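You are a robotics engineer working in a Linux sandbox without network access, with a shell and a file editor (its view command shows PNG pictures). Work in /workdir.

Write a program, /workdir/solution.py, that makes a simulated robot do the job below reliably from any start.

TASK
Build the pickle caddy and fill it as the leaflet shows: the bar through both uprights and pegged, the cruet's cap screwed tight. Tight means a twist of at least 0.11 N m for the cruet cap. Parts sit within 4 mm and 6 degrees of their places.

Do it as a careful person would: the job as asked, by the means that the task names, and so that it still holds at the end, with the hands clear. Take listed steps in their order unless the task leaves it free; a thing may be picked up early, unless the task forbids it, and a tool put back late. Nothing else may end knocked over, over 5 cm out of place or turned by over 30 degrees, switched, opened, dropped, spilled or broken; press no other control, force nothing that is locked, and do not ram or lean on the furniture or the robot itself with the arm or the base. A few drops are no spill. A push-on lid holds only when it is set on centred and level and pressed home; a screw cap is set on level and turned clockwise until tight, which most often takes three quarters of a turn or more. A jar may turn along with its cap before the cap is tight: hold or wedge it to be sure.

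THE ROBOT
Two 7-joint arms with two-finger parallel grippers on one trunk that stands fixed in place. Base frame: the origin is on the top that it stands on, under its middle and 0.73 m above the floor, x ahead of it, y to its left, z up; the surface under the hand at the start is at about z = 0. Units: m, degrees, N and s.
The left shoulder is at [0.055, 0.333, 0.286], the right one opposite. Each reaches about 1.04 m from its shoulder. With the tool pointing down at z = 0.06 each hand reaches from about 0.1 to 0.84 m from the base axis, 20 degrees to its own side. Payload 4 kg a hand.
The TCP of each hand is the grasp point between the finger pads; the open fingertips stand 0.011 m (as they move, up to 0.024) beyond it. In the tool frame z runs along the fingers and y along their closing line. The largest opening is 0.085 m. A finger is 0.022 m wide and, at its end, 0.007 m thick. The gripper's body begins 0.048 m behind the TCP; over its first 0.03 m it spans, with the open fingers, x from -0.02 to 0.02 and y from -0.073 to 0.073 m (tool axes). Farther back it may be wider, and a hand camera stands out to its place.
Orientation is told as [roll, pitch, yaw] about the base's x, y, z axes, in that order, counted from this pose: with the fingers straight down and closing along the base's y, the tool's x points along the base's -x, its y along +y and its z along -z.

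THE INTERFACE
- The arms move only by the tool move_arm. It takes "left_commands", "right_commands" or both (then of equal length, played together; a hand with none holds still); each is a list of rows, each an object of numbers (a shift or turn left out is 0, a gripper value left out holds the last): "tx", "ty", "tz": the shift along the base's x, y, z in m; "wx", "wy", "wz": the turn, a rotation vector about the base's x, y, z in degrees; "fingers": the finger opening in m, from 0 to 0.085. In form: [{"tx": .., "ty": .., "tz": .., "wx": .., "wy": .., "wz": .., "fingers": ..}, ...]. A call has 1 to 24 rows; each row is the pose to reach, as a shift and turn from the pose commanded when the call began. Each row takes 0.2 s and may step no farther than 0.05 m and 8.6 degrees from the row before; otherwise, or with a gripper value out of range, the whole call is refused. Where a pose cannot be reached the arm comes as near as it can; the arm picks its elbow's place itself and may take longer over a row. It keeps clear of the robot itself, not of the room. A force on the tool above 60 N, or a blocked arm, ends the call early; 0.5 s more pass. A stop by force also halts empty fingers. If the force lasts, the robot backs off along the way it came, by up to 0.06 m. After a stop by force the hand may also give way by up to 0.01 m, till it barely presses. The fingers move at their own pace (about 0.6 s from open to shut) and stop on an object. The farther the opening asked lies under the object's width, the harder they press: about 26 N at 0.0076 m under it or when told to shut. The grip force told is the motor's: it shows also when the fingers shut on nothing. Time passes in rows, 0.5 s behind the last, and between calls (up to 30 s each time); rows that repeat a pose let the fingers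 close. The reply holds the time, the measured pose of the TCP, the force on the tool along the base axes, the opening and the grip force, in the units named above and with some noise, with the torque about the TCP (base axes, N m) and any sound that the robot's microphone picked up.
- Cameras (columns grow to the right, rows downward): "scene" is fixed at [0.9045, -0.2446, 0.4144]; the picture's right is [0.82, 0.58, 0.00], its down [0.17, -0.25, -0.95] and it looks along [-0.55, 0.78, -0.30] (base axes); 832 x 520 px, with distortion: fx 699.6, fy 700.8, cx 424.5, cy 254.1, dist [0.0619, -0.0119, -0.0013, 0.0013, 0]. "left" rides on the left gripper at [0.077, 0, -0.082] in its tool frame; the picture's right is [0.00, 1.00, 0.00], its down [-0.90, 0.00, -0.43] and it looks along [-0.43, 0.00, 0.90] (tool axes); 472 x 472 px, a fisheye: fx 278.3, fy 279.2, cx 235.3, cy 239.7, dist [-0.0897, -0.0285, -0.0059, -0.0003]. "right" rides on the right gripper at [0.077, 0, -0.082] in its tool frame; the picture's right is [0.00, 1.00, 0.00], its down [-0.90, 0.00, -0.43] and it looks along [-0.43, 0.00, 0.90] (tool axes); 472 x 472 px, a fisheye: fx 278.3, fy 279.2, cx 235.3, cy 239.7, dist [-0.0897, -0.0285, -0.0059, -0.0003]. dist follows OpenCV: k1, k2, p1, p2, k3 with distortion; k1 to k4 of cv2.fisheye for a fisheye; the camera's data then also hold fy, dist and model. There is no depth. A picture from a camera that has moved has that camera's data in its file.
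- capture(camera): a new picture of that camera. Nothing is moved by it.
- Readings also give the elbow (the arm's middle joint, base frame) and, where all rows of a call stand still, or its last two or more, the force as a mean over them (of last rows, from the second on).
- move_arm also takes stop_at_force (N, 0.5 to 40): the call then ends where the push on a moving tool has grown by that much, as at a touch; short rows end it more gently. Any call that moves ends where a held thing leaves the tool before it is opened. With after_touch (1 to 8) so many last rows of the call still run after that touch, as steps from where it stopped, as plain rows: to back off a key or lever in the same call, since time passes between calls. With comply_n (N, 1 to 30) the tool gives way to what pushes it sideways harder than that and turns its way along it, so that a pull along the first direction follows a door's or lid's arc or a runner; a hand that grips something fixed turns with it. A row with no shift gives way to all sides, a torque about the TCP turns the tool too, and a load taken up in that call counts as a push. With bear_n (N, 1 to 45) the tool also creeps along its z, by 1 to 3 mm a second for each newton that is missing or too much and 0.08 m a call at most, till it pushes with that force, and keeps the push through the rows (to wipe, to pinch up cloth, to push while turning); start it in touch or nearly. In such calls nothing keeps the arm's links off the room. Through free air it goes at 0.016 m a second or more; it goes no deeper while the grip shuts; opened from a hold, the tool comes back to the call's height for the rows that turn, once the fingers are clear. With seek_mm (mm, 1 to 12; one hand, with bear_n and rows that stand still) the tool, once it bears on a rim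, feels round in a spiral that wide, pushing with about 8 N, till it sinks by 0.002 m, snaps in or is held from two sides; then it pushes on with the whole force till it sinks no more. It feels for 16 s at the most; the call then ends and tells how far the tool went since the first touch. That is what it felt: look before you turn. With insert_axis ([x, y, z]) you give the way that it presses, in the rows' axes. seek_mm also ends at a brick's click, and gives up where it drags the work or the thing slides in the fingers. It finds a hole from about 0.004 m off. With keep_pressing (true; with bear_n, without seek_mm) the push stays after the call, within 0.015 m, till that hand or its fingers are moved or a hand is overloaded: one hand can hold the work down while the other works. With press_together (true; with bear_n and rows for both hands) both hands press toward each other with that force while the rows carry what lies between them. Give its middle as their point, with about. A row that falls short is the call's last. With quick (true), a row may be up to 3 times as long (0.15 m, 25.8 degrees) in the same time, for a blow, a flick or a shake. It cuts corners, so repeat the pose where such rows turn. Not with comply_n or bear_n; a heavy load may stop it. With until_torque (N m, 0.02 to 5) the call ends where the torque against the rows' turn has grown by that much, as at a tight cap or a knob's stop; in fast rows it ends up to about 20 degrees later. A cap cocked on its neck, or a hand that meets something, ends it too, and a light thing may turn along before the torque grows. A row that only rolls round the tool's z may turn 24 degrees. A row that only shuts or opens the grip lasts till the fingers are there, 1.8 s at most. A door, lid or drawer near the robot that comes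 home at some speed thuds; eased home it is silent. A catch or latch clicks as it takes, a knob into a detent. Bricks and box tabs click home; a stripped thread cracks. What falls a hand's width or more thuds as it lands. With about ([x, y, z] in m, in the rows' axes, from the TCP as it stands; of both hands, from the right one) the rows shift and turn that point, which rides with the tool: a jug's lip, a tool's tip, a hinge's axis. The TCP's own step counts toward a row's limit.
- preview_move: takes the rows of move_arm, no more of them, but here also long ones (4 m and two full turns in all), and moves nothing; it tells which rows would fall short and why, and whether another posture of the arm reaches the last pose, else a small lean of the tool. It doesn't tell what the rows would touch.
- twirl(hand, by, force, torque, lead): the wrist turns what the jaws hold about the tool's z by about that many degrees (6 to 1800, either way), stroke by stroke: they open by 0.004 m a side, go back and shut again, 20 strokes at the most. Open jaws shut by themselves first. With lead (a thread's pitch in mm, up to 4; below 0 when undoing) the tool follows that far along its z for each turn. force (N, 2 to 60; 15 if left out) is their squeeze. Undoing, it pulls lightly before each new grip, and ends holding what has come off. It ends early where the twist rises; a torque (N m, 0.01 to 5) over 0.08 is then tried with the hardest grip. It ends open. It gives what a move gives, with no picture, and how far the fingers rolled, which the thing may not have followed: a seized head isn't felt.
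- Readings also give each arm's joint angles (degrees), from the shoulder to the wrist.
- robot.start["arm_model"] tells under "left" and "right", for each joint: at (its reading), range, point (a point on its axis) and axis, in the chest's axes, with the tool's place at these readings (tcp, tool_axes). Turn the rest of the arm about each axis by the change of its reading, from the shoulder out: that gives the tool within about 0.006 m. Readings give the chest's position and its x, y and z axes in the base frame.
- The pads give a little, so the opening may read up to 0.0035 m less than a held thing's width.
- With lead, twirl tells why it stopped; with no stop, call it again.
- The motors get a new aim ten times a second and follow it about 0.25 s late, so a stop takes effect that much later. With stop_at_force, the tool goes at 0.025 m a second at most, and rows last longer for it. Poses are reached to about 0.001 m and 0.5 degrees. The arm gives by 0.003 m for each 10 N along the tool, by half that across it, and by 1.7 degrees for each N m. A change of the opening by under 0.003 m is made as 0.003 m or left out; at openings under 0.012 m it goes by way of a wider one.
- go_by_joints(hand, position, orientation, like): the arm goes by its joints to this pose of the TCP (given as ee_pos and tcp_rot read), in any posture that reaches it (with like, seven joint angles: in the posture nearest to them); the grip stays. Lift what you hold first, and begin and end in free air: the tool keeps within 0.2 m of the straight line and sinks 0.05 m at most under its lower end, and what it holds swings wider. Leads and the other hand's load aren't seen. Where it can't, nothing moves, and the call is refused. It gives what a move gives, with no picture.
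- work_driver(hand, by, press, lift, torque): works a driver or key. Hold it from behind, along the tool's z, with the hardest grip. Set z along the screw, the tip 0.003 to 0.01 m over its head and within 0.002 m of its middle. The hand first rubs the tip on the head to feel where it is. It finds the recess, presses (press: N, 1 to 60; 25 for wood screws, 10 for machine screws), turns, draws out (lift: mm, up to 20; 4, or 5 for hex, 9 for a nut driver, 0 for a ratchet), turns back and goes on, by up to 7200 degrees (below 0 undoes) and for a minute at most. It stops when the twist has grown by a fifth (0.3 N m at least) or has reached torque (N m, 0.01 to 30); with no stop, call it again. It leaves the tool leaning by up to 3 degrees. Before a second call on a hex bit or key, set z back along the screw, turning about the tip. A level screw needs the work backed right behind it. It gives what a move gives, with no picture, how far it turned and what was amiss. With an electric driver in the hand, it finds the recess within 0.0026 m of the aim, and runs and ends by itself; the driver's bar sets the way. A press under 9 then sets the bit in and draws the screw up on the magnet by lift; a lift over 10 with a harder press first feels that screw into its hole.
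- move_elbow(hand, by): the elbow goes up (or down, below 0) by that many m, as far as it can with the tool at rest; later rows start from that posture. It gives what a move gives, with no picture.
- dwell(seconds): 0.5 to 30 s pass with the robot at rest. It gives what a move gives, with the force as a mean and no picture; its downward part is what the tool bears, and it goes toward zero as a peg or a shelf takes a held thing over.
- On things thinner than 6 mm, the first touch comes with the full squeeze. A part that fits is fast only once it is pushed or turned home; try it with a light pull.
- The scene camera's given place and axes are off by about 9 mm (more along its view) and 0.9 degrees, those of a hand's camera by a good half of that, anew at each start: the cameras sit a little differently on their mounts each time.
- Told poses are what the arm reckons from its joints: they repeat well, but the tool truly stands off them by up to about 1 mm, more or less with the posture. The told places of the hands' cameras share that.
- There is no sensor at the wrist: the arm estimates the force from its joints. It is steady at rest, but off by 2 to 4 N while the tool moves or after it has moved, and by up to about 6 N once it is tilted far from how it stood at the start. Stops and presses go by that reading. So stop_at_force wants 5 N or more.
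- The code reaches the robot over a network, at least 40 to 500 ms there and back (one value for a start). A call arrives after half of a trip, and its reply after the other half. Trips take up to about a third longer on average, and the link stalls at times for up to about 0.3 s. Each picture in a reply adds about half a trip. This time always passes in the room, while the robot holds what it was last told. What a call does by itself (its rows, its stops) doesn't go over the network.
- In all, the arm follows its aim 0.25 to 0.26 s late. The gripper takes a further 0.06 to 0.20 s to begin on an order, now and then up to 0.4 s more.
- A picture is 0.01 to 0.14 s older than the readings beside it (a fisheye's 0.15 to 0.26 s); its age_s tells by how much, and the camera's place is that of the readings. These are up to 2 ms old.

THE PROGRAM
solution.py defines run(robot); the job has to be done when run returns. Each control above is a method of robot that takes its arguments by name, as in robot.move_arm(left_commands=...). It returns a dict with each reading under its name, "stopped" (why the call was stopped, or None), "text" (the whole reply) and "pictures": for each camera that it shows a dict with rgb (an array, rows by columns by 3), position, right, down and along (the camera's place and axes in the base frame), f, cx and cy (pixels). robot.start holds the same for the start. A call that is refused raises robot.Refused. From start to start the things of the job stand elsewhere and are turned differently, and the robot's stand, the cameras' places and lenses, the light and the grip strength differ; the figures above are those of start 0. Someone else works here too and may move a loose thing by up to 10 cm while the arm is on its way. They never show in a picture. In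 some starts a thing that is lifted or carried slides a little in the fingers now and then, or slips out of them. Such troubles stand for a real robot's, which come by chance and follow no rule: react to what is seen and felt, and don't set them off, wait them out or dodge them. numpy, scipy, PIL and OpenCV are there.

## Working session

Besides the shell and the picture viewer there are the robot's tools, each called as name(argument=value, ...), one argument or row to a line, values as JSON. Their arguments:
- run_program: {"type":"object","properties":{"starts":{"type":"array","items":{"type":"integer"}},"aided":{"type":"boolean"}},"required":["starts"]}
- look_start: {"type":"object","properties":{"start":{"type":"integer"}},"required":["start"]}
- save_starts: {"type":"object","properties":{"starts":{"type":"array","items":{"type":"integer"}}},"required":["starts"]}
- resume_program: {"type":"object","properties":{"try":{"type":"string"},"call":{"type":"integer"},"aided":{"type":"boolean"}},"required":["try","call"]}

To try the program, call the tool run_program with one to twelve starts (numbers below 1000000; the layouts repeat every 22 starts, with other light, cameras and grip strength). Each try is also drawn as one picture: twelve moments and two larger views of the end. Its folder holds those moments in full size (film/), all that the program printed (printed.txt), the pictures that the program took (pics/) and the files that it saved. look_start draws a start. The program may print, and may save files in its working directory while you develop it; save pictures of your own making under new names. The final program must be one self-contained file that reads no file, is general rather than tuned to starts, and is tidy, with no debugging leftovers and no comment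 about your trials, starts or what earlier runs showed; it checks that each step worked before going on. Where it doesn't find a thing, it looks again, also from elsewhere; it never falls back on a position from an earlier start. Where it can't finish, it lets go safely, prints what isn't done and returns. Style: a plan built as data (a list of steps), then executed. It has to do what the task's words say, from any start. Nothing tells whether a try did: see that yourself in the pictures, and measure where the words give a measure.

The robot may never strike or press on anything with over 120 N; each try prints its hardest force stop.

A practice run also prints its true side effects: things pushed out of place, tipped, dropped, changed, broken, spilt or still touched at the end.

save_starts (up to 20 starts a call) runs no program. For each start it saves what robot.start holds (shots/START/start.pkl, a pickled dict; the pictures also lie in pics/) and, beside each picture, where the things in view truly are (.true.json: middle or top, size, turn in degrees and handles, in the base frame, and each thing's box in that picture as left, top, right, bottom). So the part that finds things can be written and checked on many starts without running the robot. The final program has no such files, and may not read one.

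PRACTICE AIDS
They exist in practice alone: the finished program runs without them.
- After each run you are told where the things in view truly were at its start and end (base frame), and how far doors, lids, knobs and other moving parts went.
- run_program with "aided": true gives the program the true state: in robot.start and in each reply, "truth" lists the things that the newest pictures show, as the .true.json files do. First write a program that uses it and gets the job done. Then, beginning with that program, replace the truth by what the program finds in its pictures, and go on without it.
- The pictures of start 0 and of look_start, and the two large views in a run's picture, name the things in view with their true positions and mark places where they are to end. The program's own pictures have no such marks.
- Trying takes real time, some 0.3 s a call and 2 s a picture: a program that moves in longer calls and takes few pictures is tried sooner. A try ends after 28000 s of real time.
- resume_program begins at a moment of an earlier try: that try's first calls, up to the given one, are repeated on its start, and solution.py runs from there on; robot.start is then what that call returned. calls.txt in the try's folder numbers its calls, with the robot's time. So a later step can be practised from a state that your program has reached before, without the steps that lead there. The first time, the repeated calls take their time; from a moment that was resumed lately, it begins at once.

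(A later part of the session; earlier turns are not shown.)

```bash
cd /workdir && cat src/60_work.py
```

```text
# ---------------------------------------------------------------- looking, taking and leaving

WORK_AREA = np.array([[0.03, 0.06], [0.68, 1.24]])
SURVEY = [frame((x, y, z), tool_axes(yaw * DEG, lean * DEG * X)) for x, y, z, yaw, lean in (
    (0.30, 0.85, 0.28, -10, 0), (0.33, 0.62, 0.28, -20, 0), (0.33, 0.40, 0.28, -90, 0), (0.34, 0.22, 0.28, -110, 0),
    (0.37, 0.40, 0.28, -180, 0), (0.36, 0.64, 0.28, -180, 0), (0.34, 0.86, 0.28, -180, 0), (0.28, 0.95, 0.26, -260, 15))]
SEARCH_ORDER = ("upright 1", "upright 2", "bar", "shaker", "cruet", "blue lid", "blue crock", "white crock",
                "white lid", "cap", "peg 1", "peg 2")
GLIMPSED, SEEN = 0.2, 0.42
HELPER_PARKED = frame((0.40, 0.22, 0.33), tool_axes(0))
CRAMPED, HELPER_REACH = 0.135, 0.79


def overlooks(point):
    """Tool poses from which the camera looks down on the point from three sides."""
    turns = [tool_axes(heading(point - SHOULDER) - np.pi + roll * DEG) for roll in (-110, -5, 100)]
    return [frame(point - 0.05 * axes[:, 0] + 0.22 * Z, axes) for axes in turns]


class Worker(Hand):
    """The left hand with its camera, what it knows of the room, and the right hand as its helper."""

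    def __init__(self, robot):
        super().__init__(robot, "left")
        self.robot, self.mount, self.helper = robot, Mount(), Hand(robot, "right")
        self.things = {"table": Thing("table", TABLE, pose=frame(2 * X)),
                       "column": Thing("column", COLUMN, pose=frame(SHOULDER * (1, 1, 0))),
                       "right column": Thing("column", COLUMN, pose=frame(SHOULDER * (1, -1, 0)))}
        self.strays, self.failed_takes = set(), []

    @property
    def base(self):
        return self.things["base"]

    def note_seat(self, thing):
        """Remembers where the thing sits on the base, so that it moves along with the base."""
        self.seats[thing.name] = inverse(self.base.pose) @ thing.pose

    def note_rack(self, thing):
        """Remembers the rack that the thing stands in, if it does."""
        if thing.solid in RACKS and tilt_of(thing.pose) < 10 * DEG and thing.pose[2, 3] < BOARD_TOP + 3 * MM:
            place = frame((*thing.pose[:2, 3], BOARD_TOP), turn(heading(thing.pose[:3, 0]) * Z))
            self.things[f"rack of {thing.name}"] = Thing("rack", RACKS[thing.solid], pose=place)

    # ---- looking

    def look(self):
        """Takes a picture, and notes which loose parts it does not show where they were."""
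        self.arm.rest()
        self.follow()
        picture = self.robot.capture(camera="left")["pictures"]["left"]
        view = View(picture, self.arm.pose, self.arm.opening, self.mount)
        loose = [thing for thing in self.others(self.load) if thing.name in SEARCH_ORDER and thing.name not in self.seats]
        self.strays.update(thing.name for thing in loose if missing(thing, view, self.others(thing)))
        return view

    def look_from(self, tools):
        views = []
        for tool in tools:
            self.travel(tool)
            views.append(self.look())
        return views

    def look_at(self, thing):
        return self.look_from(viewpoints(thing, self.others(thing), self.arm.opening, self.arm.pose))

    def area(self, around=None, reach=140 * MM):
        """The part of the table that is worth searching, all of it or about a point."""
        area = np.minimum(WORK_AREA, (self.things["table"].pose[0, 3], np.inf))
        return area if around is None else np.clip(around[:2] + [[-reach], [reach]], *area)

    def find(self, thing, views, area, enough, count=3):
        """Searches the area for the thing and keeps its pose if it fits well enough."""
        results = search(thing, views, self.others(thing), area, count)
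        if not results or results[0][0] < enough:
            return False
        thing.pose = results[0][1]
        self.things[thing.name] = thing
        return True

    def survey(self):
        """Looks over the table, learns how the camera sits, and finds the board and the parts."""
        self.helper.move(HELPER_PARKED)
        self.arm.set_opening(WIDE_OPEN)
        views = self.look_from(SURVEY)
        board, base = Thing("board", BOARD, "black"), Thing("base", *PARTS["base"])
        if not all(self.find(thing, views, self.area(), 0.05, 1) for thing in (board, base)):
            raise Trouble("the board and the base are not to be seen")
        close = self.look_from(overlooks(base.centre))
        fit(base, close, at_rest(base), (), (14, 10, 7, 5, 3, 2, 2), self.mount)
        base.pose = match(base, close, [board])[1]
        views += close
        board.pose = match(board, views, [base])[1]
        self.things["table"].pose = frame(table_edge(views, board) * X)
        behind_board = np.array([[board.centre[0] - 0.27, 0.2], [board.centre[0] - 0.155, 1.1]])
        for _, pose in search(Thing("leaflet", LEAFLET, "white"), views, [], behind_board, 1):
            self.things["leaflet"] = Thing("leaflet", LEAFLET_STAND, pose=pose)
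        for name in SEARCH_ORDER:
            thing = Thing(name, *PARTS[name])
            if self.find(thing, views, self.area(), GLIMPSED):
                self.note_rack(thing)
        fit(base, views, at_rest(base), self.others(base), (4, 3, 2, 2), self.mount)

    def locate(self, thing, views):
        """Fits the thing in close views: where it was believed to be, or else nearby."""
        others, loose = self.others(thing), thing.at(thing.pose)
        score, pose = match(thing, views, others)
        loose_score = fit(loose, views, Belief(thing.pose, (4, 4, 4), (6, 6, 6)), others)
        loose_score -= 0.25 * wrong_marks(loose, views, others)
        differs = abs(loose.centre[2] - thing.at(pose).centre[2]) > 3 * MM or angle_between(loose.pose[:3, 2], pose[:3, 2]) > 4 * DEG
        if differs and loose_score > score + 0.15:
            score, pose = loose_score, loose.pose
        if score < 0.62:
            score, pose = best([(score, pose)] + search(thing, views, others, self.area(thing.centre), 2, True))
        if score >= GLIMPSED:
            thing.pose = pose
        return score

    def inspect(self, name):
        """Finds a part from close by, if need be after a search of the whole table; gives the views."""
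        thing = self.things.get(name) or Thing(name, *PARTS[name])
        for attempt in range(4):
            if thing.pose is None or attempt == 2:
                self.travel(SURVEY[0], WIDE_OPEN)
                if not self.find(thing, self.look_from(SURVEY), self.area(), GLIMPSED, 5):
                    break
            believed, views = thing.centre, self.look_at(thing)
            if views and self.locate(thing, views) >= SEEN and norm(thing.centre - believed) < 40 * MM:
                self.strays.discard(name)
                return views
        raise Trouble(f"the {name} is not to be seen")

    def find_strays(self):
        """Looks for the parts that have left their places, so that the hand keeps clear of them."""
        for name in sorted(self.strays - set(self.seats)):
            thing = self.things[name]
            views = self.look_at(thing)
            if views:
                self.locate(thing, views)
        self.strays.clear()

    def see_base(self, views):
        """Fits the base anew, and with it all that has been put into it; tells whether it was seen."""
        base, others = self.base, self.others(self.base)

        def trial(shift, yaw):
            thing = base.at(shifted(turned(base.pose, turn(yaw * DEG * Z), base.centre), shift))
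            return fit(thing, views, at_rest(thing), others, (7, 4, 2.5, 2)), thing.pose

        score, pose = trial(0, 0)
        if score < 0.72:
            nearby = [trial(8 * MM * level(way), yaw) for way in spread(0, 2 * np.pi, 61 * DEG) for yaw in (-3, 3)]
            nearby += [trial(way * along * MM * base.pose[:3, 0], 0) for along in range(8, 48, 7) for way in (-1, 1)]
            score, pose = best([(score, pose)] + nearby)
        if score >= 0.45:
            self.move_base(pose)
        return score >= 0.45

    def move_base(self, pose):
        self.base.pose = pose
        for name, seat in self.seats.items():
            if self.things[name] is not self.load:
                self.things[name].pose = pose @ seat

    def find_base(self):
        """Rises and looks down on the base, searching round about if it has gone; gives the views."""
        base = self.base
        self.move(shifted(self.arm.pose, max(0.24 - self.arm.pose[2, 3], 0) * Z), 25 * MM)
        views = self.look_from(overlooks(base.centre))
        if not self.see_base(views):
            others = [other for other in self.others(base) if other.name not in self.seats]
            for _, pose in search(base, views, others, self.area(base.centre, 250 * MM), 1):
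                self.move_base(aligned(base, pose))
            if not self.see_base(views):
                raise Trouble("the base is not to be seen")
        return views

    def look_at_base(self):
        """A view that shows the base: from where the hand is, or else from above."""
        view = self.look()
        return view if self.see_base([view]) else self.find_base()[-1]

    def see_load(self, view):
        """Fits the load in the fingers; tells whether it was seen there. If not, it is taken to hang far down."""
        load, others, closing = self.load, self.others(self.load), view.tool[:3, 1]
        taken, across = view.tool @ self.as_taken, unit(np.cross(closing, Z))
        pinch = carry(taken, np.multiply(self.grip.point, MM))
        axes = np.column_stack([across, closing, np.cross(across, closing)])

        def trial(slide, swung):
            thing = load.at(shifted(turned(taken, turn(swung * DEG * closing), pinch), -slide * MM * Z))
            belief = Belief(thing.pose, (0.03, 1, 3) if slide else (1, 1, 0.03), (0.03, 3 if swung else 0.03, 0.1), axes, pinch)
            return fit(thing, [view], belief, others, (5, 3, 2, 2)) - 0.1 * bool(slide) - 0.2 * bool(swung), thing.pose

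        results = [trial(0, 0)]
        if best(results)[0] < 0.6:
            results += [trial(slide, 0) for slide in (3, 7, 11, 15, 19, 24)]
        if best(results)[0] < 0.35:
            results += [trial(slide, swung) for slide in (0, 4, 10) for swung in (-6, 6, -14, 14)]
        score, pose = best(results)
        seen = score > 0.25 or load.solid.round
        load.pose = pose if seen else shifted(taken, -35 * MM * Z)
        self.in_hand = inverse(view.tool) @ load.pose
        return seen

    def check_load(self, view):
        if not self.see_load(view):
            raise Trouble(f"the {self.load.name} hangs askew in the fingers")

    # ---- taking and leaving

    def take(self, thing, hold, views):
        """Grips the thing as the hold says, after a last look from just above it."""
        on_thing, others, seen = inverse(thing.pose) @ hold.take, self.others(thing), thing.at(thing.pose)
        self.failed_takes.append(hold.take)
        self.travel(backed(hold.take, APPROACH), hold.grip.opening)
        view = self.look()
        if fit(seen, [view], at_rest(thing), others) < 0.25 or norm(seen.centre - thing.centre) > 3 * MM:
            self.failed_takes.pop()
            raise Trouble(f"the {thing.name} is no longer where it was")
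        fit(thing, views + [view], at_rest(thing), others, (3, 2, 2))
        self.note_rack(thing)
        self.come_down(thing, thing.pose @ on_thing)
        self.close_on(thing, hold.grip)
        self.failed_takes.pop()

    def free_spots(self, thing, reach):
        """Spots on the board, within that reach of the right shoulder, with room for the thing; the handiest first."""
        board, offers = self.things["board"], []
        others = [other for other in self.others(thing) if other.solid not in (BOARD, TABLE)]
        for x, y in itertools.product(spread(-0.12, 0.11, 20 * MM), spread(-0.33, 0.33, 20 * MM)):
            spot = carry(board.pose, np.array([x, y, BOARD_TOP]))
            room = gaps(spot + np.outer((15, 50, 100), Z) * MM, others, 0.1).min() - min(thing.solid.high[:2].max(), 40 * MM)
            cost = strain(frame(spot + 50 * MM * Z, tool_axes(heading(spot - SHOULDER) - np.pi)))
            if room > 15 * MM and cost < np.inf and norm(spot[:2] - SHOULDER[:2] * (1, -1)) < reach:
                offers.append((2 * cost - 30 * min(room, 60 * MM) + 2 * norm(spot - thing.centre), spot))
        spots = []
        for _, spot in sorted(offers, key=lambda offer: offer[0]):
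            if len(spots) < 5 and all(norm(spot - other) > 70 * MM for other in spots):
                spots.append(spot)
        return spots

    def better_rests(self, thing, reach=np.inf):
        """Poses on the board from which the thing is easier to take, the best kind first."""
        solid, spots = thing.solid, self.free_spots(thing, reach)
        if solid.round:
            leaning = [[turn(tilt * DEG * level(way)) for way in spread(0, 2 * np.pi, 90 * DEG)] for tilt in (25, 38)]
            lying = [swing(Z, level(way * DEG)) for way in (-135, -90, 180, -45, 135, 0)]
            kinds = [[np.eye(3)], *leaning, lying] if solid in (LID, CAP) else [[np.eye(3)], lying]
        else:
            kinds = [[turn(yaw * Z) @ thing.pose[:3, :3] for yaw in np.radians([90, -90, 180, 0, 45, -45])]]
        board = self.things["board"]
        others = [other for other in self.others(thing) if other.solid not in (BOARD, TABLE)]
        for rotations, spot in itertools.product(kinds, spots):
            for pose in settled(solid, np.array(rotations), spot, [board]):
                if gaps(carry(pose, solid.skin), others).min() > 12 * MM:
                    yield pose

    def put_down(self, goal):
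        self.see_load(self.look())
        super().put_down(goal)

    def get_help(self, thing):
        """Has the right hand bring the thing out into the open; tells whether it had a way to."""
        helper = self.helper
        helper.things = {name: other.at(mirrored(other.pose)) for name, other in self.things.items()}
        twin = helper.things[thing.name]
        for goal in self.better_rests(thing, HELPER_REACH):
            hold = find_hold(twin, mirrored(goal), helper.others(twin), GRIPS[thing.solid], avoid=self.failed_takes)
            if hold:
                break
        else:
            return False
        self.travel(SURVEY[0])
        self.failed_takes.append(hold.take)
        del helper.things["column"]  # it cannot be passed over, and the robot keeps the hand off it anyway
        try:
            helper.travel(backed(hold.take, APPROACH), hold.grip.opening)
            helper.arm.raise_elbow()
            helper.come_down(twin, hold.take)
            helper.close_on(twin, hold.grip)
            helper.carry_to(shifted(hold.leave, 25 * MM * Z))
            helper.put_down(mirrored(goal))
        finally:
            helper.withdraw()
            helper.travel(HELPER_PARKED)
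            thing.pose = mirrored(twin.pose)
        return True

    def set_right(self, thing, views, leads_on):
        """Takes a thing that lies awkwardly and sets it down in a pose that leads on, or at least in another."""
        def differs(pose):
            return norm(thing.at(pose).centre - thing.centre) > 60 * MM or angle_between(pose[:3, 2], thing.pose[:3, 2]) > 60 * DEG

        if norm((thing.centre - SHOULDER)[:2]) < CRAMPED and self.get_help(thing):
            return
        rests = list(self.better_rests(thing))
        for goal in itertools.chain(filter(leads_on, rests), filter(differs, rests)):
            hold = find_hold(thing, goal, self.others(thing), GRIPS[thing.solid], avoid=self.failed_takes)
            if hold:
                self.take(thing, hold, views)
                self.carry_to(shifted(hold.leave, 25 * MM * Z))
                self.put_down(goal)
                return
        raise Trouble(f"the {thing.name} cannot be reached")

    def fetch(self, thing, views, goal, above):
        """Brings the part to that height above the goal. A round part is first stood up."""
        grips = GRIPS[thing.solid]

        def leads_on(pose):
            if thing.solid in (LID, CAP) or (thing.solid.round and tilt_of(pose) < DEG):
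                return True
            target = frame((*thing.at(pose).centre[:2], BOARD_TOP)) if thing.solid.round else goal
            return find_hold(thing.at(pose), target, self.others(thing), grips)

        for _ in range(4):
            hold, others = None, self.others(thing)
            if not thing.solid.round:
                hold = find_hold(thing, goal, others, grips, avoid=self.failed_takes)
            elif tilt_of(thing.pose) < 2 * DEG:
                hold = find_hold(thing, goal, others, grips[:1], SLANTS[:1 if thing.solid is CAP else 5], self.failed_takes)
            if hold:
                self.take(thing, hold, views)
                self.carry_to(shifted(hold.leave, above * Z))
                return
            self.set_right(thing, views, leads_on)
            views = self.inspect(thing.name)
        raise Trouble(f"the {thing.name} could not be set right")
```

```bash
cd /workdir && cat src/70_steps.py
```

```text
# ---------------------------------------------------------------- putting a part into its seat

HOVER = 8 * MM
NUDGES = np.array([(0, 0), (0, 0), (1.7, 0), (-1.7, 0), (0, 1.7), (0, -1.7), (3.4, 0), (-3.4, 0)]) * MM


@dataclass
class Step:
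    """What is done with a part: its place (mm) on another part, how deep (mm) that lies, and the push home (N)."""
    action: callable
    part: str
    on: str
    place: tuple
    depth: float = 0.0
    push: float = 0.0

    def seat(self, worker):
        return worker.things[self.on].pose @ frame(np.multiply(self.place, MM))


def see_bar(worker, views):
    """Fits the bar, which lies loose in the windows; tells how well that went."""
    bar = worker.things["bar"]
    score = fit(bar, views, Belief(bar.pose, (3, 1, 0.01), (0.01, 0.01, 0.3), bar.pose[:3, :3]), worker.others(bar), (5, 3, 2, 2))
    worker.note_seat(bar)
    return score


def aim(worker, step):
    """After a fresh look: the tool's pose that has the load in its seat."""
    view = worker.look_at_base() if step.on in PARTS else worker.look()
    worker.check_load(view)
    if step.on == "bar":
        see_bar(worker, [view])
    return worker.tool_for(step.seat(worker))


def insert(worker, step):
    """Lowers the load into its seat; where it lands on the rim, it tries again a little to the side."""
    depth = step.depth * MM
    for ahead, aside in NUDGES:
        for _ in range(2):
            goal = aim(worker, step)
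            if gap_between(worker.arm.pose, shifted(goal, (depth + HOVER) * Z))[0] < 6 * MM:
                break
            worker.travel(shifted(goal, (depth + HOVER) * Z))
        goal = shifted(goal, ahead * np.cross(Z, goal[:3, 1]) + aside * goal[:3, 1])
        worker.move(shifted(goal, (depth + 3 * MM) * Z))
        worker.move(shifted(goal, -2 * MM * Z), 2 * MM, stop_at_force=TOUCH)
        deep_enough = max((depth - worker.slide) / 2, 3 * MM)
        if deep_enough < worker.arm.pose[2, 3] - goal[2, 3] < depth - 3 * MM:
            worker.move(shifted(goal, -2 * MM * Z), 2 * MM, stop_at_force=TOUCH)
        if worker.arm.pose[2, 3] - goal[2, 3] < deep_enough:
            return
        worker.move(shifted(goal, (depth + HOVER) * Z), 10 * MM)
    raise Trouble(f"the {step.part} did not go into its seat")


def is_seated(worker, step, views):
    """Whether the views show the part in its seat."""
    thing = worker.things[step.part]
    thing.pose = aligned(thing, step.seat(worker))
    seen = thing.at(thing.pose)
    score = fit(seen, views, Belief(thing.pose, (0.5, 0.5, 0.5), (0.5, 0.5, 0.5)), worker.others(thing))
    return score >= 0.33 and norm(seen.centre - thing.centre) < 3 * MM and gap_between(seen.pose, thing.pose)[1] < 5 * DEG


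def check_seat(worker, step):
    """Makes sure that the part is in its seat; in doubt it looks from other sides."""
    thing = worker.things[step.part]
    worker.seats.pop(step.part, None)
    if not (is_seated(worker, step, [worker.look_at_base()]) or is_seated(worker, step, worker.look_at(thing))):
        raise Trouble(f"the {thing.name} does not sit in its seat")
    worker.note_seat(thing)


def bring(worker, step, views):
    worker.fetch(worker.things[step.part], views, step.seat(worker), step.depth * MM + HOVER)
    insert(worker, step)
    if step.push:
        worker.press(step.push, [worker.arm.pose] * 4)
    worker.ease_off()
    worker.let_go()


def put_in(worker, step):
    """Puts the part into its seat. One that has fallen over is first stood in its rack again, if it has one."""
    views, rack = worker.inspect(step.part), f"rack of {step.part}"
    if rack in worker.things and tilt_of(worker.things[step.part].pose) > 45 * DEG:
        bring(worker, Step(bring, step.part, rack, (0, 0, 0), depth=16), views)
        views = worker.inspect(step.part)
    bring(worker, step, views)
    check_seat(worker, step)


# ---------------------------------------------------------------- screwing the cap on

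THREAD_LENGTH, THREAD_PITCH = 6.5 * MM, 3 * MM
CAP_GRIP = Grip((0, 0, 9), 5, 32)
TIGHT = 0.125


def free_stroke(worker, cap_pose):
    """The tool's pose on the cap from which it can turn farthest clockwise, and how far."""
    others = [thing for thing in worker.things.values() if thing.name not in ("cap", "cruet")]
    step, tools = 5, [frame(cap_pose[:3, 3]) @ CAP_GRIP.tool(-spin, 0) for spin in range(0, 360, 5)]
    costs = np.array([strain(tool) if gaps(hand_points(tool, 42 * MM), others).min() > 3 * MM else np.inf for tool in tools])
    offers = [(np.roll(costs, -first)[:count + 1].max() - count / 2, first, count)
              for first in range(len(tools)) for count in range(6, 19)]
    cost, first, count = min(offers)
    if cost == np.inf:
        raise Trouble("there is no room to turn the cap")
    return tools[first], count * step * DEG


def turn_cap(worker, start, angle, push, wedge=0.0):
    """One stroke: takes the cap, bears on it and turns it clockwise; gives the twist that it bore at the end.

    Bearing down keeps the cruet from turning along, and leaning it by the wedge jams it in its well.
    """
    arm, cap = worker.arm, worker.things["cap"]

    def grasp():
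        return frame(carry(cap.pose, CAP_GRIP.tool(0, 0)[:3, 3]), start[:3, :3])

    worker.move(grasp(), 10 * MM)
    if not worker.see_base([worker.look()]):
        worker.find_base()
        worker.travel(backed(grasp(), 35 * MM))
    worker.move(grasp(), 10 * MM)
    worker.close_on(cap, CAP_GRIP)
    worker.note_seat(cap)
    foot = worker.things["cruet"].pose[:3, 3] + 9 * MM * Z
    worker.move(shifted(turned(arm.pose, turn(-wedge * worker.base.pose[:3, 0]), foot), -0.3 * MM * push * Z))
    worker.press(push, [arm.pose] * 2 + line(arm.pose, arm.pose @ frame(rotation=turn(angle * Z))))
    loaded = arm.torque[2]
    worker.ease_off()
    twist = loaded - arm.torque[2]
    worker.let_go(0)
    return twist


def screw_on(worker, step):
    """Sets the cap on, runs it down its thread, and tightens it till two strokes have met the full twist."""
    def risen(rise):
        return replace(step, place=np.add(step.place, max(rise, 0) / MM * Z))

    def note_cap(rise):
        worker.things[step.part].pose = risen(rise).seat(worker)
        worker.note_seat(worker.things[step.part])

    rise, twists = THREAD_LENGTH, []
    if step.part in worker.seats:
        rise = worker.things[step.part].pose[2, 3] - step.seat(worker)[2, 3]
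        check_seat(worker, risen(rise))
    else:
        put_in(worker, replace(risen(rise), push=TOUCH))
    start, angle = free_stroke(worker, step.seat(worker))
    worker.travel(backed(start, 40 * MM), 42 * MM)
    while rise > 0.7 * MM:
        turn_cap(worker, start, angle, 9)
        rise -= THREAD_PITCH * angle / (2 * np.pi)
        note_cap(rise)
    while len(twists) < 12 and sum(twist >= TIGHT for twist in twists) < 2:
        twists.append(turn_cap(worker, start, min(angle, 45 * DEG), step.push, min(3 + len(twists), 6) * DEG))
        note_cap(0)
    worker.move(backed(worker.arm.pose, APPROACH), 15 * MM)
    check_seat(worker, step)
    if max(twists) < TIGHT:
        print("not done: the cap is screwed down, but was not felt to be tight")


# ---------------------------------------------------------------- threading the bar

BAR_END, OUTER_FACE, INNER_FACE = 125 * MM, 93 * MM, 83 * MM
BALANCED = BAR_END - SLOT_X * MM
BAR_GRIP = Grip((24, 0, 0), 5, 16, (180,))
HALF_TURN = frame(rotation=turn(np.pi * Z))
WINDOW_NUDGES = np.array([(0, 0), (0, 1.5), (0, -1.5), (1.5, 0), (-1.5, 0), (0, 3), (0, -3), (1.5, 1.5), (-1.5, -1.5),
                          (-1.5, 1.5), (1.5, -1.5), (0, 4.5), (0, -4.5)]) * MM


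def window_line(worker, direction):
    """The pose midway between the two windows whose x runs through them, about in that direction."""
    middle = worker.base.pose @ frame((6 + WINDOW_Z) * MM * Z)
    return middle if middle[:3, 0] @ direction > 0 else middle @ HALF_TURN


def bar_with_tip_at(worker, direction, tip):
    return window_line(worker, direction) @ frame((tip - BAR_END) * X)


def tip_place(worker, direction):
    """How far along the line of the windows the bar's leading end is."""
    return local(window_line(worker, direction), worker.things["bar"].centre)[0] + BAR_END


def enter_window(worker, direction, face):
    """Pushes the bar's tip into the window in that face; where it butts, it tries again a little off."""
    for aside, up in WINDOW_NUDGES:
        view = worker.look()
        worker.see_base([view])
        worker.check_load(view)
        pivot = window_line(worker, direction) @ frame((face - 2 * SLOT_X * MM) * X)
        nudge = swing(pivot[:3, 0], pivot[:3, :3] @ (2 * SLOT_X * MM, aside, up))
        before, near, within = (worker.tool_for(turned(bar_with_tip_at(worker, direction, face + depth * MM), nudge, pivot[:3, 3]))
                                for depth in (-6, -3, 16))
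        worker.move(before, 10 * MM)
        worker.move(near)
        worker.move(within, 2 * MM, stop_at_force=6)
        worker.see_base([worker.look()])
        if tip_place(worker, direction) > face + 12.5 * MM:
            worker.note_seat(worker.load)
            return True
        worker.move(shifted(worker.arm.pose, -14 * MM * pivot[:3, 0]), 4 * MM)
    return False


def slide_bar(worker, direction, tip):
    """Slides the bar along the windows till its tip is there."""
    for _ in range(3):
        goal = worker.tool_for(bar_with_tip_at(worker, direction, tip))
        worker.move(goal, 5 * MM, stop_at_force=9)
        worker.see_base([worker.look()])
        if abs(tip_place(worker, direction) - tip) < 1.2 * MM:
            return


def rest_bar(worker):
    """Leaves the bar lying on the sills."""
    bar = worker.load
    worker.move(shifted(worker.arm.pose, -0.5 * MM * Z))
    worker.note_seat(bar)
    worker.let_go()


def ways_to_thread(worker, pose):
    """The ways to bring the bar from that pose to a window: the hold, the bar's pose for it and the direction."""
    bar, ways = worker.things["bar"], []
    others = worker.others(bar)
    for lying, direction in itertools.product((pose, pose @ HALF_TURN), np.outer((1, -1), worker.base.pose[:3, 0])):
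        entry = bar_with_tip_at(worker, direction, -OUTER_FACE - 8 * MM)
        room = gaps(carry(entry @ frame(-10 * MM * X), BAR.skin), others).min()
        hold = room > 8 * MM and find_hold(bar.at(lying), entry, others, [BAR_GRIP], SLANTS[:7], worker.failed_takes)
        if hold and strain(shifted(hold.leave, 135 * MM * direction)) < np.inf:
            ways.append((hold, lying, direction))
    return sorted(ways, key=lambda way: way[0].cost)


def start_bar(worker):
    """Takes the bar from the table and pushes it through the first window till it balances there."""
    for _ in range(3):
        views, bar = worker.inspect("bar"), worker.things["bar"]
        ways = ways_to_thread(worker, bar.pose)
        if ways:
            break
        worker.set_right(bar, views, lambda pose: ways_to_thread(worker, pose))
    else:
        raise Trouble("there is no way to bring the bar to a window")
    hold, bar.pose, direction = ways[0]
    worker.take(bar, hold, views)
    worker.carry_to(hold.leave)
    worker.look_at_base()
    worker.travel(worker.tool_for(bar_with_tip_at(worker, direction, -OUTER_FACE - 8 * MM)))
    if not enter_window(worker, direction, -OUTER_FACE):
        raise Trouble("the bar does not go into the first window")
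    slide_bar(worker, direction, BALANCED)
    rest_bar(worker)


def find_resting_bar(worker):
    """Fits the bar where it was left in the windows, level or tipped either way; gives the views."""
    bar = worker.things["bar"]
    views = worker.look_at(bar)
    worker.see_base(views)
    windows = aligned(bar, window_line(worker, X))
    along = local(windows, bar.centre)[0]
    sill, resting = carry(windows, np.sign(along) * SLOT_X * MM * X), windows @ frame((along, 0, -0.5 * MM))
    trials = [bar.at(turned(resting, turn(pitch * DEG * resting[:3, 1]), sill)) for pitch in (0, -5, 5)]
    scores = [fit(trial, views, Belief(trial.pose, (3, 0.2, 0.01), (0.01, leeway, 3), trial.pose[:3, :3], sill),
                  worker.others(bar), (9, 6, 4, 2.5, 2)) - 0.03 * leeway for trial, leeway in zip(trials, (0.01, 2, 2))]
    if max(scores) < SEEN:
        del worker.seats["bar"]
        raise Trouble("the bar is no longer in the window")
    bar.pose = trials[np.argmax(scores)].pose
    worker.note_seat(bar)
    return views


def centre_bar(worker, views):
    """Takes the bar between the uprights and slides it on through the second window to the middle."""
    bar = worker.things["bar"]
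    direction = worker.base.centre - bar.centre
    direction, goal = window_line(worker, direction)[:3, 0], aligned(bar, window_line(worker, direction))
    along = local(bar.pose, (bar.centre + goal[:3, 3]) / 2)[0] / MM
    grips = [Grip((along, 0, 0), 5, 16, (0,)), Grip((-along, 0, 0), 5, 16, (180,))]
    hold = find_hold(bar, goal, worker.others(bar), grips, SLANTS[:5], worker.failed_takes)
    if not hold:
        raise Trouble("the bar cannot be reached between the uprights")
    worker.take(bar, hold, views)
    worker.note_seat(bar)
    through = tip_place(worker, direction) > OUTER_FACE
    if not through:
        worker.move(worker.tool_for(bar_with_tip_at(worker, direction, tip_place(worker, direction))), 3 * MM)
        slide_bar(worker, direction, INNER_FACE - 8 * MM)
        through = enter_window(worker, direction, INNER_FACE)
    slide_bar(worker, direction, BAR_END if through else BALANCED)
    rest_bar(worker)


def thread_bar(worker, step):
    if step.part not in worker.seats:
        start_bar(worker)
    for _ in range(5):
        views = find_resting_bar(worker)
        if norm(worker.things[step.part].centre - step.seat(worker)[:3, 3]) < 2 * MM:
            return
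        centre_bar(worker, views)
    raise Trouble("the bar does not come to the middle")


# ---------------------------------------------------------------- the job, in the leaflet's order

PLAN = [
    Step(put_in, "upright 1", "base", (-SLOT_X, 0, 6), depth=18, push=14),
    Step(put_in, "upright 2", "base", (SLOT_X, 0, 6), depth=18, push=14),
    Step(put_in, "white crock", "base", (*WELLS["white crock"][:2], 6), depth=18, push=10),
    Step(put_in, "blue crock", "base", (*WELLS["blue crock"][:2], 6), depth=18, push=10),
    Step(put_in, "white lid", "white crock", (0, 0, 46), depth=6, push=30),
    Step(put_in, "blue lid", "blue crock", (0, 0, 46), depth=6, push=30),
    Step(put_in, "cruet", "base", (*WELLS["cruet"][:2], 6), depth=18, push=10),
    Step(screw_on, "cap", "cruet", (0, 0, 62), depth=5.5, push=15),
    Step(put_in, "shaker", "base", (*WELLS["shaker"][:2], 6), depth=18, push=10),
    Step(thread_bar, "bar", "base", (0, 0, 130)),
    Step(put_in, "peg 1", "bar", (-PEG_X, 0, -14), depth=22),
    Step(put_in, "peg 2", "bar", (PEG_X, 0, -14), depth=22),
]


def carry_out(worker, step, tries=5):
    """Does one step, starting it afresh after a trouble; tells whether it is done."""
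    worker.failed_takes.clear()
    for attempt in range(tries):
        try:
            if attempt:
                worker.recover()
            worker.find_strays()
            step.action(worker, step)
            return True
        except (Trouble, worker.robot.Refused) as trouble:
            print(f"{step.part}: {trouble}")
    return False


def review(worker):
    """Looks the caddy over; gives the steps whose parts have left their seats. A part vouches for what it sits on."""
    views, undone, vouched = worker.find_base(), [], {step.on for step in PLAN}
    for step in (step for step in PLAN if step.part not in vouched):
        if not (is_seated(worker, step, views) or is_seated(worker, step, worker.look_at(worker.things[step.part]))):
            del worker.seats[step.part]
            undone.append(step)
    return undone


def run(robot):
    worker, to_do = Worker(robot), list(PLAN)
    try:
        worker.survey()
        for _ in range(2):
            while to_do and carry_out(worker, to_do[0]):
                to_do.pop(0)
            if to_do:
                break
            to_do = review(worker)
            if not to_do:
                break
    except (Trouble, robot.Refused) as trouble:
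        print(trouble)
    worker.withdraw()
    print("not done: " + ", ".join(step.part for step in to_do) if to_do else "the caddy is built and filled")
```

```bash
cd /workdir && cat src/50_arm.py src/55_plan.py src/58_hand.py
```

```text
# ---------------------------------------------------------------- moving an arm

POINTING_DOWN = np.diag([-1.0, 1.0, -1.0])
WIDE_OPEN = 85 * MM


def tool_axes(yaw, lean=(0, 0, 0)):
    return turn(lean) @ turn(yaw * Z) @ POINTING_DOWN


def backed(tool, distance):
    return shifted(tool, -distance * tool[:3, 2])


def mirrored(pose):
    mirror = np.diag([1, -1, 1, 1])
    return mirror @ pose @ mirror


def gap_between(a, b):
    """The distance and the angle between two poses."""
    return norm(b[:3, 3] - a[:3, 3]), norm(turn_vector(b[:3, :3] @ a[:3, :3].T))


def line(start, end, step=45 * MM, angle=8 * DEG):
    """Poses along the straight way from start (left out) to end."""
    distance, rotation = gap_between(start, end)
    count = max(1, int(np.ceil(max(distance / step, rotation / angle))))
    shift, spin = end[:3, 3] - start[:3, 3], turn_vector(end[:3, :3] @ start[:3, :3].T)
    return [frame(start[:3, 3] + shift * k / count, turn(spin * k / count) @ start[:3, :3])
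            for k in range(1, count + 1)]


def rows_through(poses, step=45 * MM, angle=8 * DEG):
    """Evenly paced poses along a chain of poses, the first left out; they halt at its sharp corners."""
    rows, passed = [poses[0]], []
    for pose in (pose for a, b in zip(poses, poses[1:]) for pose in line(a, b, step / 6, angle / 6)):
        distance, rotation = gap_between(rows[-1], pose)
        chord = unit(pose[:3, 3] - rows[-1][:3, 3])
        cut = max((norm(np.cross(chord, other[:3, 3] - rows[-1][:3, 3])) for other in passed), default=0)
        if distance > step or rotation > angle or cut > 3 * MM:
            rows.append(passed[-1])
            passed = []
        passed.append(pose)
    rows.append(poses[-1])
    paced = []
    for before, row, after in zip(rows, rows[1:], rows[2:]):
        arriving, leaving = row[:3, 3] - before[:3, 3], after[:3, 3] - row[:3, 3]
        sharp = norm(arriving) > 15 * MM and angle_between(arriving, leaving) > 40 * DEG
        paced += [row, row] if sharp else [row]
    return paced + line(rows[-2], rows[-1], 0.4 * step)


class Arm:
    """The readings and the moves of one arm. The right one is told as seen in a mirror, where it is a left one."""

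    def __init__(self, robot, side):
        self.robot, self.side = robot, side
        self.signs = np.ones(6) if side == "left" else np.array([1, -1, 1, -1, 1, -1])
        self.note(robot.start)

    def note(self, reply):
        def read(name):
            return np.array(reply[f"{self.side}_{name}"], float)

        shift, spin = np.split(self.signs, 2)
        rotation = Rotation.from_euler("xyz", spin * read("tcp_rot"), degrees=True).as_matrix()
        self.pose = frame(shift * read("ee_pos"), rotation @ POINTING_DOWN)
        self.force, self.torque = shift * read("wrist_force"), spin * read("torque")
        self.opening, self.stopped = float(read("opening")), reply["stopped"]

    def _commands(self, poses, opening):
        rows = []
        for pose in poses:
            step = np.r_[pose[:3, 3] - self.pose[:3, 3], turn_vector(pose[:3, :3] @ self.pose[:3, :3].T) / DEG]
            rows.append(dict(zip(("tx", "ty", "tz", "wx", "wy", "wz"), map(float, self.signs * step))))
            if opening is not None:
                rows[-1]["fingers"] = float(np.clip(opening, 0, WIDE_OPEN))
        return {f"{self.side}_commands": rows}

    def play(self, poses, opening=None, **options):
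        """Plays the poses as rows; tells whether all of them ran."""
        while poses:
            rows, poses = poses[:24], poses[24:]
            self.note(self.robot.move_arm(**self._commands(rows, opening), **options))
            if self.stopped:
                return False
            if poses:
                poses = line(self.pose, poses[0]) + poses[1:]
        return True

    def move(self, pose, step=45 * MM, opening=None, **options):
        return self.play(line(self.pose, pose, step), opening, **options)

    def set_opening(self, opening):
        self.play([self.pose], opening)

    def raise_elbow(self):
        self.note(self.robot.move_elbow(hand=self.side, by=0.1))

    def rest(self, seconds=0.5):
        self.note(self.robot.dwell(seconds=seconds))


# ---------------------------------------------------------------- reach and room of the left hand

SHOULDER = np.array([0.055, 0.333, 0.286])
UPPER_ARM, FOREARM, HAND_LENGTH = 0.421, 0.314, 0.309
SHORTEST_SPAN, LONGEST_SPAN = 0.275, 0.718
APPROACH = 50 * MM


def polar(tool):
    """The wrist's bearing, radius and height about the shoulder, the tool's roll and its lean."""
    wrist = backed(tool, HAND_LENGTH)[:3, 3] - SHOULDER
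    lean = swing(-Z, tool[:3, 2])
    yaw = heading(-lean.T @ tool[:3, 0])
    return np.r_[heading(wrist), norm(wrist[:2]), wrist[2], wrap(heading(wrist) - yaw - np.pi),
                 turn(-yaw * Z) @ turn_vector(lean)]


def from_polar(values):
    bearing, radius, height, roll = values[:4]
    rotation = turn((bearing - roll - np.pi) * Z) @ tool_axes(0, values[4:])
    return backed(frame(SHOULDER + radius * level(bearing) + height * Z, rotation), -HAND_LENGTH)


def strain(tool):
    """How awkward a pose is for the arm; infinite where it is out of reach."""
    wrist = backed(tool, HAND_LENGTH)[:3, 3] - SHOULDER
    span = norm(wrist)
    if not SHORTEST_SPAN < span < LONGEST_SPAN or tool[2, 2] > -np.cos(63 * DEG) or norm(wrist[:2]) < 0.17:
        return np.inf
    droop = np.arccos((span ** 2 + FOREARM ** 2 - UPPER_ARM ** 2) / (2 * span * FOREARM))
    bend = angle_between(turn(droop * unit(np.cross(Z, wrist))) @ wrist, tool[:3, 2])
    roll = polar(tool)[3]
    if bend > 108 * DEG or abs(roll) > 172 * DEG or abs(heading(wrist)) > 125 * DEG:
        return np.inf
    return (roll / (130 * DEG)) ** 4 + ramp(span, 0.66, LONGEST_SPAN) ** 2 + ramp(span, 0.32, SHORTEST_SPAN) ** 2


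@functools.cache
def hand_skin(millimetres):
    """Points all over the hand at that opening."""
    points = []
    for box in hand_boxes(millimetres * MM):
        ends = np.reshape(box, (3, 2))
        step = np.interp(ends[2, 1], (-250, -165, -60, -10), (24, 14, 7, 4))
        grid = np.stack(np.meshgrid(*(np.linspace(a, b, int((b - a) / step) + 2) for a, b in ends)), axis=-1)
        points.append(grid[np.any((grid == ends[:, 0]) | (grid == ends[:, 1]), axis=-1)])
    return np.vstack(points) * MM


def hand_points(tool, opening):
    return carry(tool, hand_skin(round(opening / MM)))


def gaps(points, things, enough=20 * MM):
    """How near the points come to each thing, as far as that is under enough."""
    found = [enough]
    low, high = points.min(axis=0), points.max(axis=0)
    for thing in things:
        if box_distance(thing.centre, low, high) < thing.solid.radius + enough:
            seen = local(thing.pose, points)
            near = seen[np.all((seen > thing.solid.low - enough) & (seen < thing.solid.high + enough), axis=1)]
            found.append(thing.solid.distance(near).min(initial=enough))
    return np.array(found)


def crowding(points, things):
    """How closely things crowd round the points; infinite where one touches."""
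    found = gaps(points, things, 12 * MM)
    return np.inf if found.min() < 0.9 * MM else 3 * np.sum((1 - found / (12 * MM)) ** 2)


def route(start, goal, body, things, margin=14 * MM):
    """Poses from start to goal, round the shoulder and just high enough for the body to pass."""
    a, b = polar(start), polar(goal)
    count = int(max(gap_between(start, goal)[0] / (20 * MM), norm((b - a)[3:]) / (9 * DEG))) + 2
    ways, lifts = np.linspace(a, b, count), []

    def raised(values, lift):
        height = values[2] + lift
        radius = np.clip(values[1], np.sqrt(max(SHORTEST_SPAN ** 2 - height ** 2, 0)), np.sqrt(0.727 ** 2 - height ** 2))
        return from_polar(np.r_[values[0], radius, height, values[3:]])

    for values in ways:
        clear = (lift for lift in np.arange(0, 0.3, 10 * MM)
                 if gaps(carry(raised(values, lift), body), things, margin).min() >= margin)
        lifts.append(next(clear, None))
    if None in lifts:
        raise Trouble("there is no free way for the hand")
    rising = np.minimum(np.maximum.accumulate(lifts), np.maximum.accumulate(lifts[::-1])[::-1])
    lifts = np.max([rising, np.r_[rising[1:], 0], np.r_[0, rising[:-1]]], axis=0)
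    return [start] + [raised(values, lift) for values, lift in zip(ways, lifts)] + [goal]


def viewpoints(thing, others, opening, near):
    """Two tool poses from which the camera sees the thing closely and from different sides."""
    point, offers, chosen = thing.centre, [], []
    leans = [np.zeros(3)] + [tilt * DEG * level(way) for tilt in (18, 36) for way in spread(0, 2 * np.pi, 45 * DEG)]
    for yaw, lean, distance in itertools.product(spread(0, 2 * np.pi, 20 * DEG), leans, (70 * MM, 110 * MM)):
        tool = backed(frame(point, tool_axes(yaw, lean)), distance + min(thing.solid.radius, 70 * MM))
        cost = strain(tool) + (norm(lean) / (20 * DEG)) ** 2 + 10 * distance
        if cost < np.inf:
            offers.append((cost + 4 * (not marks_facing(thing, carry(tool, CAMERA_PLACE))), tool))
    for _ in range(2):
        roll = polar(chosen[-1] if chosen else near)[3]
        for _, tool in sorted(offers, key=lambda offer: offer[0] + 0.4 * abs(polar(offer[1])[3] - roll)):
            eye = carry(tool, CAMERA_PLACE)
            sight = np.linspace(point, eye, 40)[6:]
            apart = all(angle_between(eye - point, carry(other, CAMERA_PLACE) - point) > 27 * DEG for other in chosen)
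            if apart and gaps(sight, others).min() > 8 * MM and gaps(hand_points(tool, opening), others).min() > 16 * MM:
                chosen.append(tool)
                break
    return chosen


# ---------------------------------------------------------------- ways to hold the parts

ALL_ROUND, BY_FACES, BY_EDGES = tuple(range(0, 360, 15)), (90, 270), (0, 180)
SLANTS = sorted({side * slant for slant in (0, 10, 20, 32, 45, 57, 72, 90, 105, 120, 135) for side in (1, -1)}, key=abs)


@dataclass(frozen=True)
class Grip:
    """A point of a part between the pads, how far the tips reach past it, and the part's width there (mm)."""
    point: tuple
    depth: float
    width: float
    spins: tuple = ALL_ROUND
    cost: float = 0.0

    @property
    def opening(self):
        return min(WIDE_OPEN, (self.width + 18) * MM)

    def tool(self, spin, slant):
        """The tool's pose in the part's axes."""
        over = frame(np.multiply(self.point, MM), tool_axes(0, slant * DEG * Y))
        return frame(rotation=turn(spin * DEG * Z)) @ backed(over, fingertip(self.width * MM) - self.depth * MM)

    def bite(self, solid, slant):
        """The area (square mm) over which a pad bears on the part."""
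        pad = np.array(list(itertools.product(spread(-11, 11, 1), [self.width / 2 - 1.5], spread(-38, 0, 1))))
        points = carry(self.tool(self.spins[0], slant), pad * MM + fingertip(self.width * MM) * Z)
        return np.sum(solid.distance(points) < 0)


GRIPS = {
    CROCK: [Grip((0, 0, 38), 10, 56)],
    CRUET: [Grip((0, 0, 41), 9, 46)],
    SHAKER: [Grip((0, 0, 66), 12, 34), Grip((0, 0, 62), 6, 34, cost=1)],
    LID: [Grip((0, 0, 20), 6.5, 15.6), Grip((0, 0, 21), 3, 15.6, cost=3), Grip((0, 0, 6), 2, 56, cost=8)],
    CAP: [Grip((0, 0, 8), 5.5, 32), Grip((0, 0, 9), 3, 32, cost=2), Grip((0, 0, 9), 0, 32, cost=5)],
    UPRIGHT: [Grip((0, 0, 125), 20, 56, BY_EDGES), Grip((0, 0, 123), 19, 10, BY_FACES, 6),
              Grip((0, 0, 80), 3.5, 56, BY_EDGES, 7), Grip((0, 0, 85), -2.9, 56, BY_EDGES, 7),
              Grip((0, 0, 85), -6, 56, BY_EDGES, 8)],
    PEG: [Grip((0, 0, 44), 5.5, 7, BY_FACES), Grip((0, 0, 45), 5.5, 24, BY_EDGES, 3),
          Grip((0, 0, 38), 2, 24, BY_EDGES, 7), Grip((0, 0, 28), -4.7, 24, BY_EDGES, 8),
          Grip((0, 0, 25), -8.1, 24, BY_EDGES, 9)],
    BAR: [Grip((along, 0, 0), 5, 16, (0, 180), abs(along) / 15) for along in (0, 35, -35, 65, -65, 90, -90)],
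}


@dataclass
class Hold:
    """How to take a thing to a goal: the grip, and the tool's poses where it takes and where it leaves it."""
    cost: float
    grip: Grip
    take: np.ndarray
    leave: np.ndarray


def easy_poses(thing, grip, slant, others, opening):
    """The least awkward few tool poses for that grip on the thing, each with its cost."""
    tools = [thing.pose @ grip.tool(spin, slant) for spin in grip.spins]
    found = []
    costs = [strain(tool) + strain(backed(tool, APPROACH)) + 12 * (1 + tool[2, 2]) ** 2 for tool in tools]
    for cost, tool in sorted(zip(costs, tools), key=lambda offer: offer[0]):
        if cost == np.inf or (len(found) > 2 and cost > sorted(c for c, _ in found)[2]):
            break
        swept = np.vstack([hand_points(tool, grip.width * MM), hand_points(shifted(tool, 20 * MM * Z), grip.width * MM)]
                          + [hand_points(backed(tool, share * APPROACH), opening) for share in (0, 0.5, 1)])
        cost += crowding(swept, others)
        if cost < np.inf and thing.distance(hand_points(tool, opening)).min() > 2 * MM:
            found.append((cost, tool))
    return found


def find_hold(thing, goal, others, grips, slants=SLANTS, avoid=()):
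    """The best way to take the thing to the goal in one grip, or None; tool poses to avoid cost more."""
    chosen = None
    for base_cost, grip, slant in sorted(((grip.cost + abs(slant) / 9, grip, slant) for grip in grips
                                          for slant in slants), key=lambda offer: offer[0]):
        if chosen and base_cost > chosen.cost:
            break
        takes = easy_poses(thing, grip, slant, others, grip.opening) if grip.bite(thing.solid, slant) > 15 else []
        leaves = easy_poses(thing.at(goal), grip, slant, others, (grip.width + 9) * MM) if takes else []
        for (a, take), (b, leave) in itertools.product(takes, leaves):
            tried = sum(gap_between(take, pose)[1] < 25 * DEG and gap_between(take, pose)[0] < 20 * MM for pose in avoid)
            rolling = abs(polar(take)[3] - polar(leave)[3]) * (0.2 + 2 * norm(leave[:2, 2]))
            if chosen is None or base_cost + a + b + rolling + 4 * tried < chosen.cost:
                chosen = Hold(base_cost + a + b + rolling + 4 * tried, grip, take, leave)
    return chosen


# ---------------------------------------------------------------- a hand and its load

TOUCH = 7


def aligned(thing, target):
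    """The target pose, spun as far as the thing's symmetry allows toward how it is turned now."""
    if thing.solid.round:
        return frame(target[:3, 3], swing(thing.pose[:3, 2], target[:3, 2]) @ thing.pose[:3, :3])
    return min((target @ frame(rotation=turn(spin * Z)) for spin in (0, np.pi)),
               key=lambda pose: gap_between(pose, thing.pose)[1])


class Hand:
    """An arm that moves among known things, and the load that it holds."""

    def __init__(self, robot, side):
        self.arm, self.things, self.seats = Arm(robot, side), {}, {}
        self.load = self.grip = self.in_hand = self.as_taken = self.taken_from = None

    @property
    def slide(self):
        """How far the load has slid down in the fingers."""
        return (self.arm.pose @ (self.as_taken - self.in_hand))[2, 3]

    def others(self, thing):
        return [other for other in self.things.values() if other is not thing]

    def follow(self):
        """Keeps the load's pose up with the hand, and notices when it has slipped out."""
        if self.load is None:
            return
        self.load.pose = self.arm.pose @ self.in_hand
        if self.arm.opening < (self.grip.width - 5) * MM:
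            name, self.load = self.load.name, None
            raise Trouble(f"the {name} slipped out of the fingers")

    def move(self, goal, step=45 * MM, **options):
        """Goes straight to the goal; tells whether nothing stopped the hand."""
        finished = self.arm.move(goal, step, **options)
        self.follow()
        return finished

    def travel(self, goal, opening=None):
        """Goes to the goal over whatever is in the way."""
        for _ in range(2):
            body = [hand_points(frame(), width) for width in {self.arm.opening, opening or self.arm.opening}]
            if self.load:
                body.append(carry(self.in_hand, self.load.solid.skin))
            self.arm.play(rows_through(route(self.arm.pose, goal, np.vstack(body), self.others(self.load))), opening)
            self.follow()
            distance, angle = gap_between(self.arm.pose, goal)
            if distance < 4 * MM and angle < 3 * DEG:
                return
            if norm(self.arm.force) > 12:
                break
        raise Trouble("the hand did not get to its goal")

    def tool_for(self, target):
        """The tool's pose that has the load at the target."""
        return aligned(self.load, target) @ inverse(self.in_hand)

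    def come_down(self, thing, tool):
        """Goes the last bit of the way to that pose on the thing, feeling for what may be in the way."""
        self.move(backed(tool, 0.8 * APPROACH))
        self.move(tool, 5 * MM, stop_at_force=TOUCH + 1)
        if gap_between(self.arm.pose, tool)[0] > 3.5 * MM:
            raise Trouble(f"the hand was held up on its way to the {thing.name}")

    def close_on(self, thing, grip):
        self.arm.set_opening((grip.width - 8) * MM)
        if not -4.5 < self.arm.opening / MM - grip.width < 2.5:
            self.arm.set_opening(grip.opening)
            raise Trouble(f"the fingers did not close on the {thing.name} as they should")
        self.load, self.grip, self.taken_from = thing, grip, thing.pose
        self.in_hand = self.as_taken = inverse(self.arm.pose) @ thing.pose
        self.seats.pop(thing.name, None)

    def carry_to(self, tool):
        """Draws the load gently up and out of what it stands in, and brings it to that pose of the tool."""
        self.move(shifted(self.arm.pose, 24 * MM * Z), 6 * MM)
        self.travel(tool)

    def let_go(self, retreat=APPROACH):
        self.load = None
        self.arm.set_opening((self.grip.width + 9) * MM)
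        goal = backed(self.arm.pose, retreat)
        if retreat and not self.move(goal, 15 * MM):
            self.move(goal, 15 * MM)

    def put_down(self, goal):
        """Lowers the load from just above the goal till it touches, and leaves it there."""
        self.move(shifted(self.tool_for(goal), 20 * MM * Z), 10 * MM)
        self.move(shifted(self.tool_for(goal), -(6 * MM + self.slide) * Z), 2 * MM, stop_at_force=TOUCH)
        self.let_go()

    def press(self, force, poses):
        """Plays the poses while the tool bears down with that force."""
        self.arm.play(poses, bear_n=force, insert_axis=[0.0, 0.0, -1.0])
        self.follow()

    def ease_off(self):
        """Takes the push off the tool."""
        for _ in range(3):
            if self.arm.force[2] > 3.5:
                self.move(shifted(self.arm.pose, 0.3 * MM * self.arm.force[2] * Z))

    def recover(self):
        """Puts back whatever the hand still holds, and lifts the hand clear."""
        if not self.load:
            self.move(backed(self.arm.pose, 30 * MM), 15 * MM)
        elif self.load.name in self.seats:
            self.let_go()
        else:
            self.move(shifted(self.arm.pose, (25 * MM + self.slide) * Z), 8 * MM)
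            self.travel(shifted(self.taken_from @ inverse(self.in_hand), 25 * MM * Z))
            self.put_down(self.taken_from)

    def withdraw(self):
        """Leaves the hand empty and clear of the work."""
        try:
            self.recover()
        except Trouble:
            if self.load:
                self.move(shifted(self.arm.pose, -self.load.centre[2] * Z), 3 * MM, stop_at_force=TOUCH)
                self.let_go()
        self.move(shifted(self.arm.pose, max(0.28 - self.arm.pose[2, 3], 0) * Z), 25 * MM)
```

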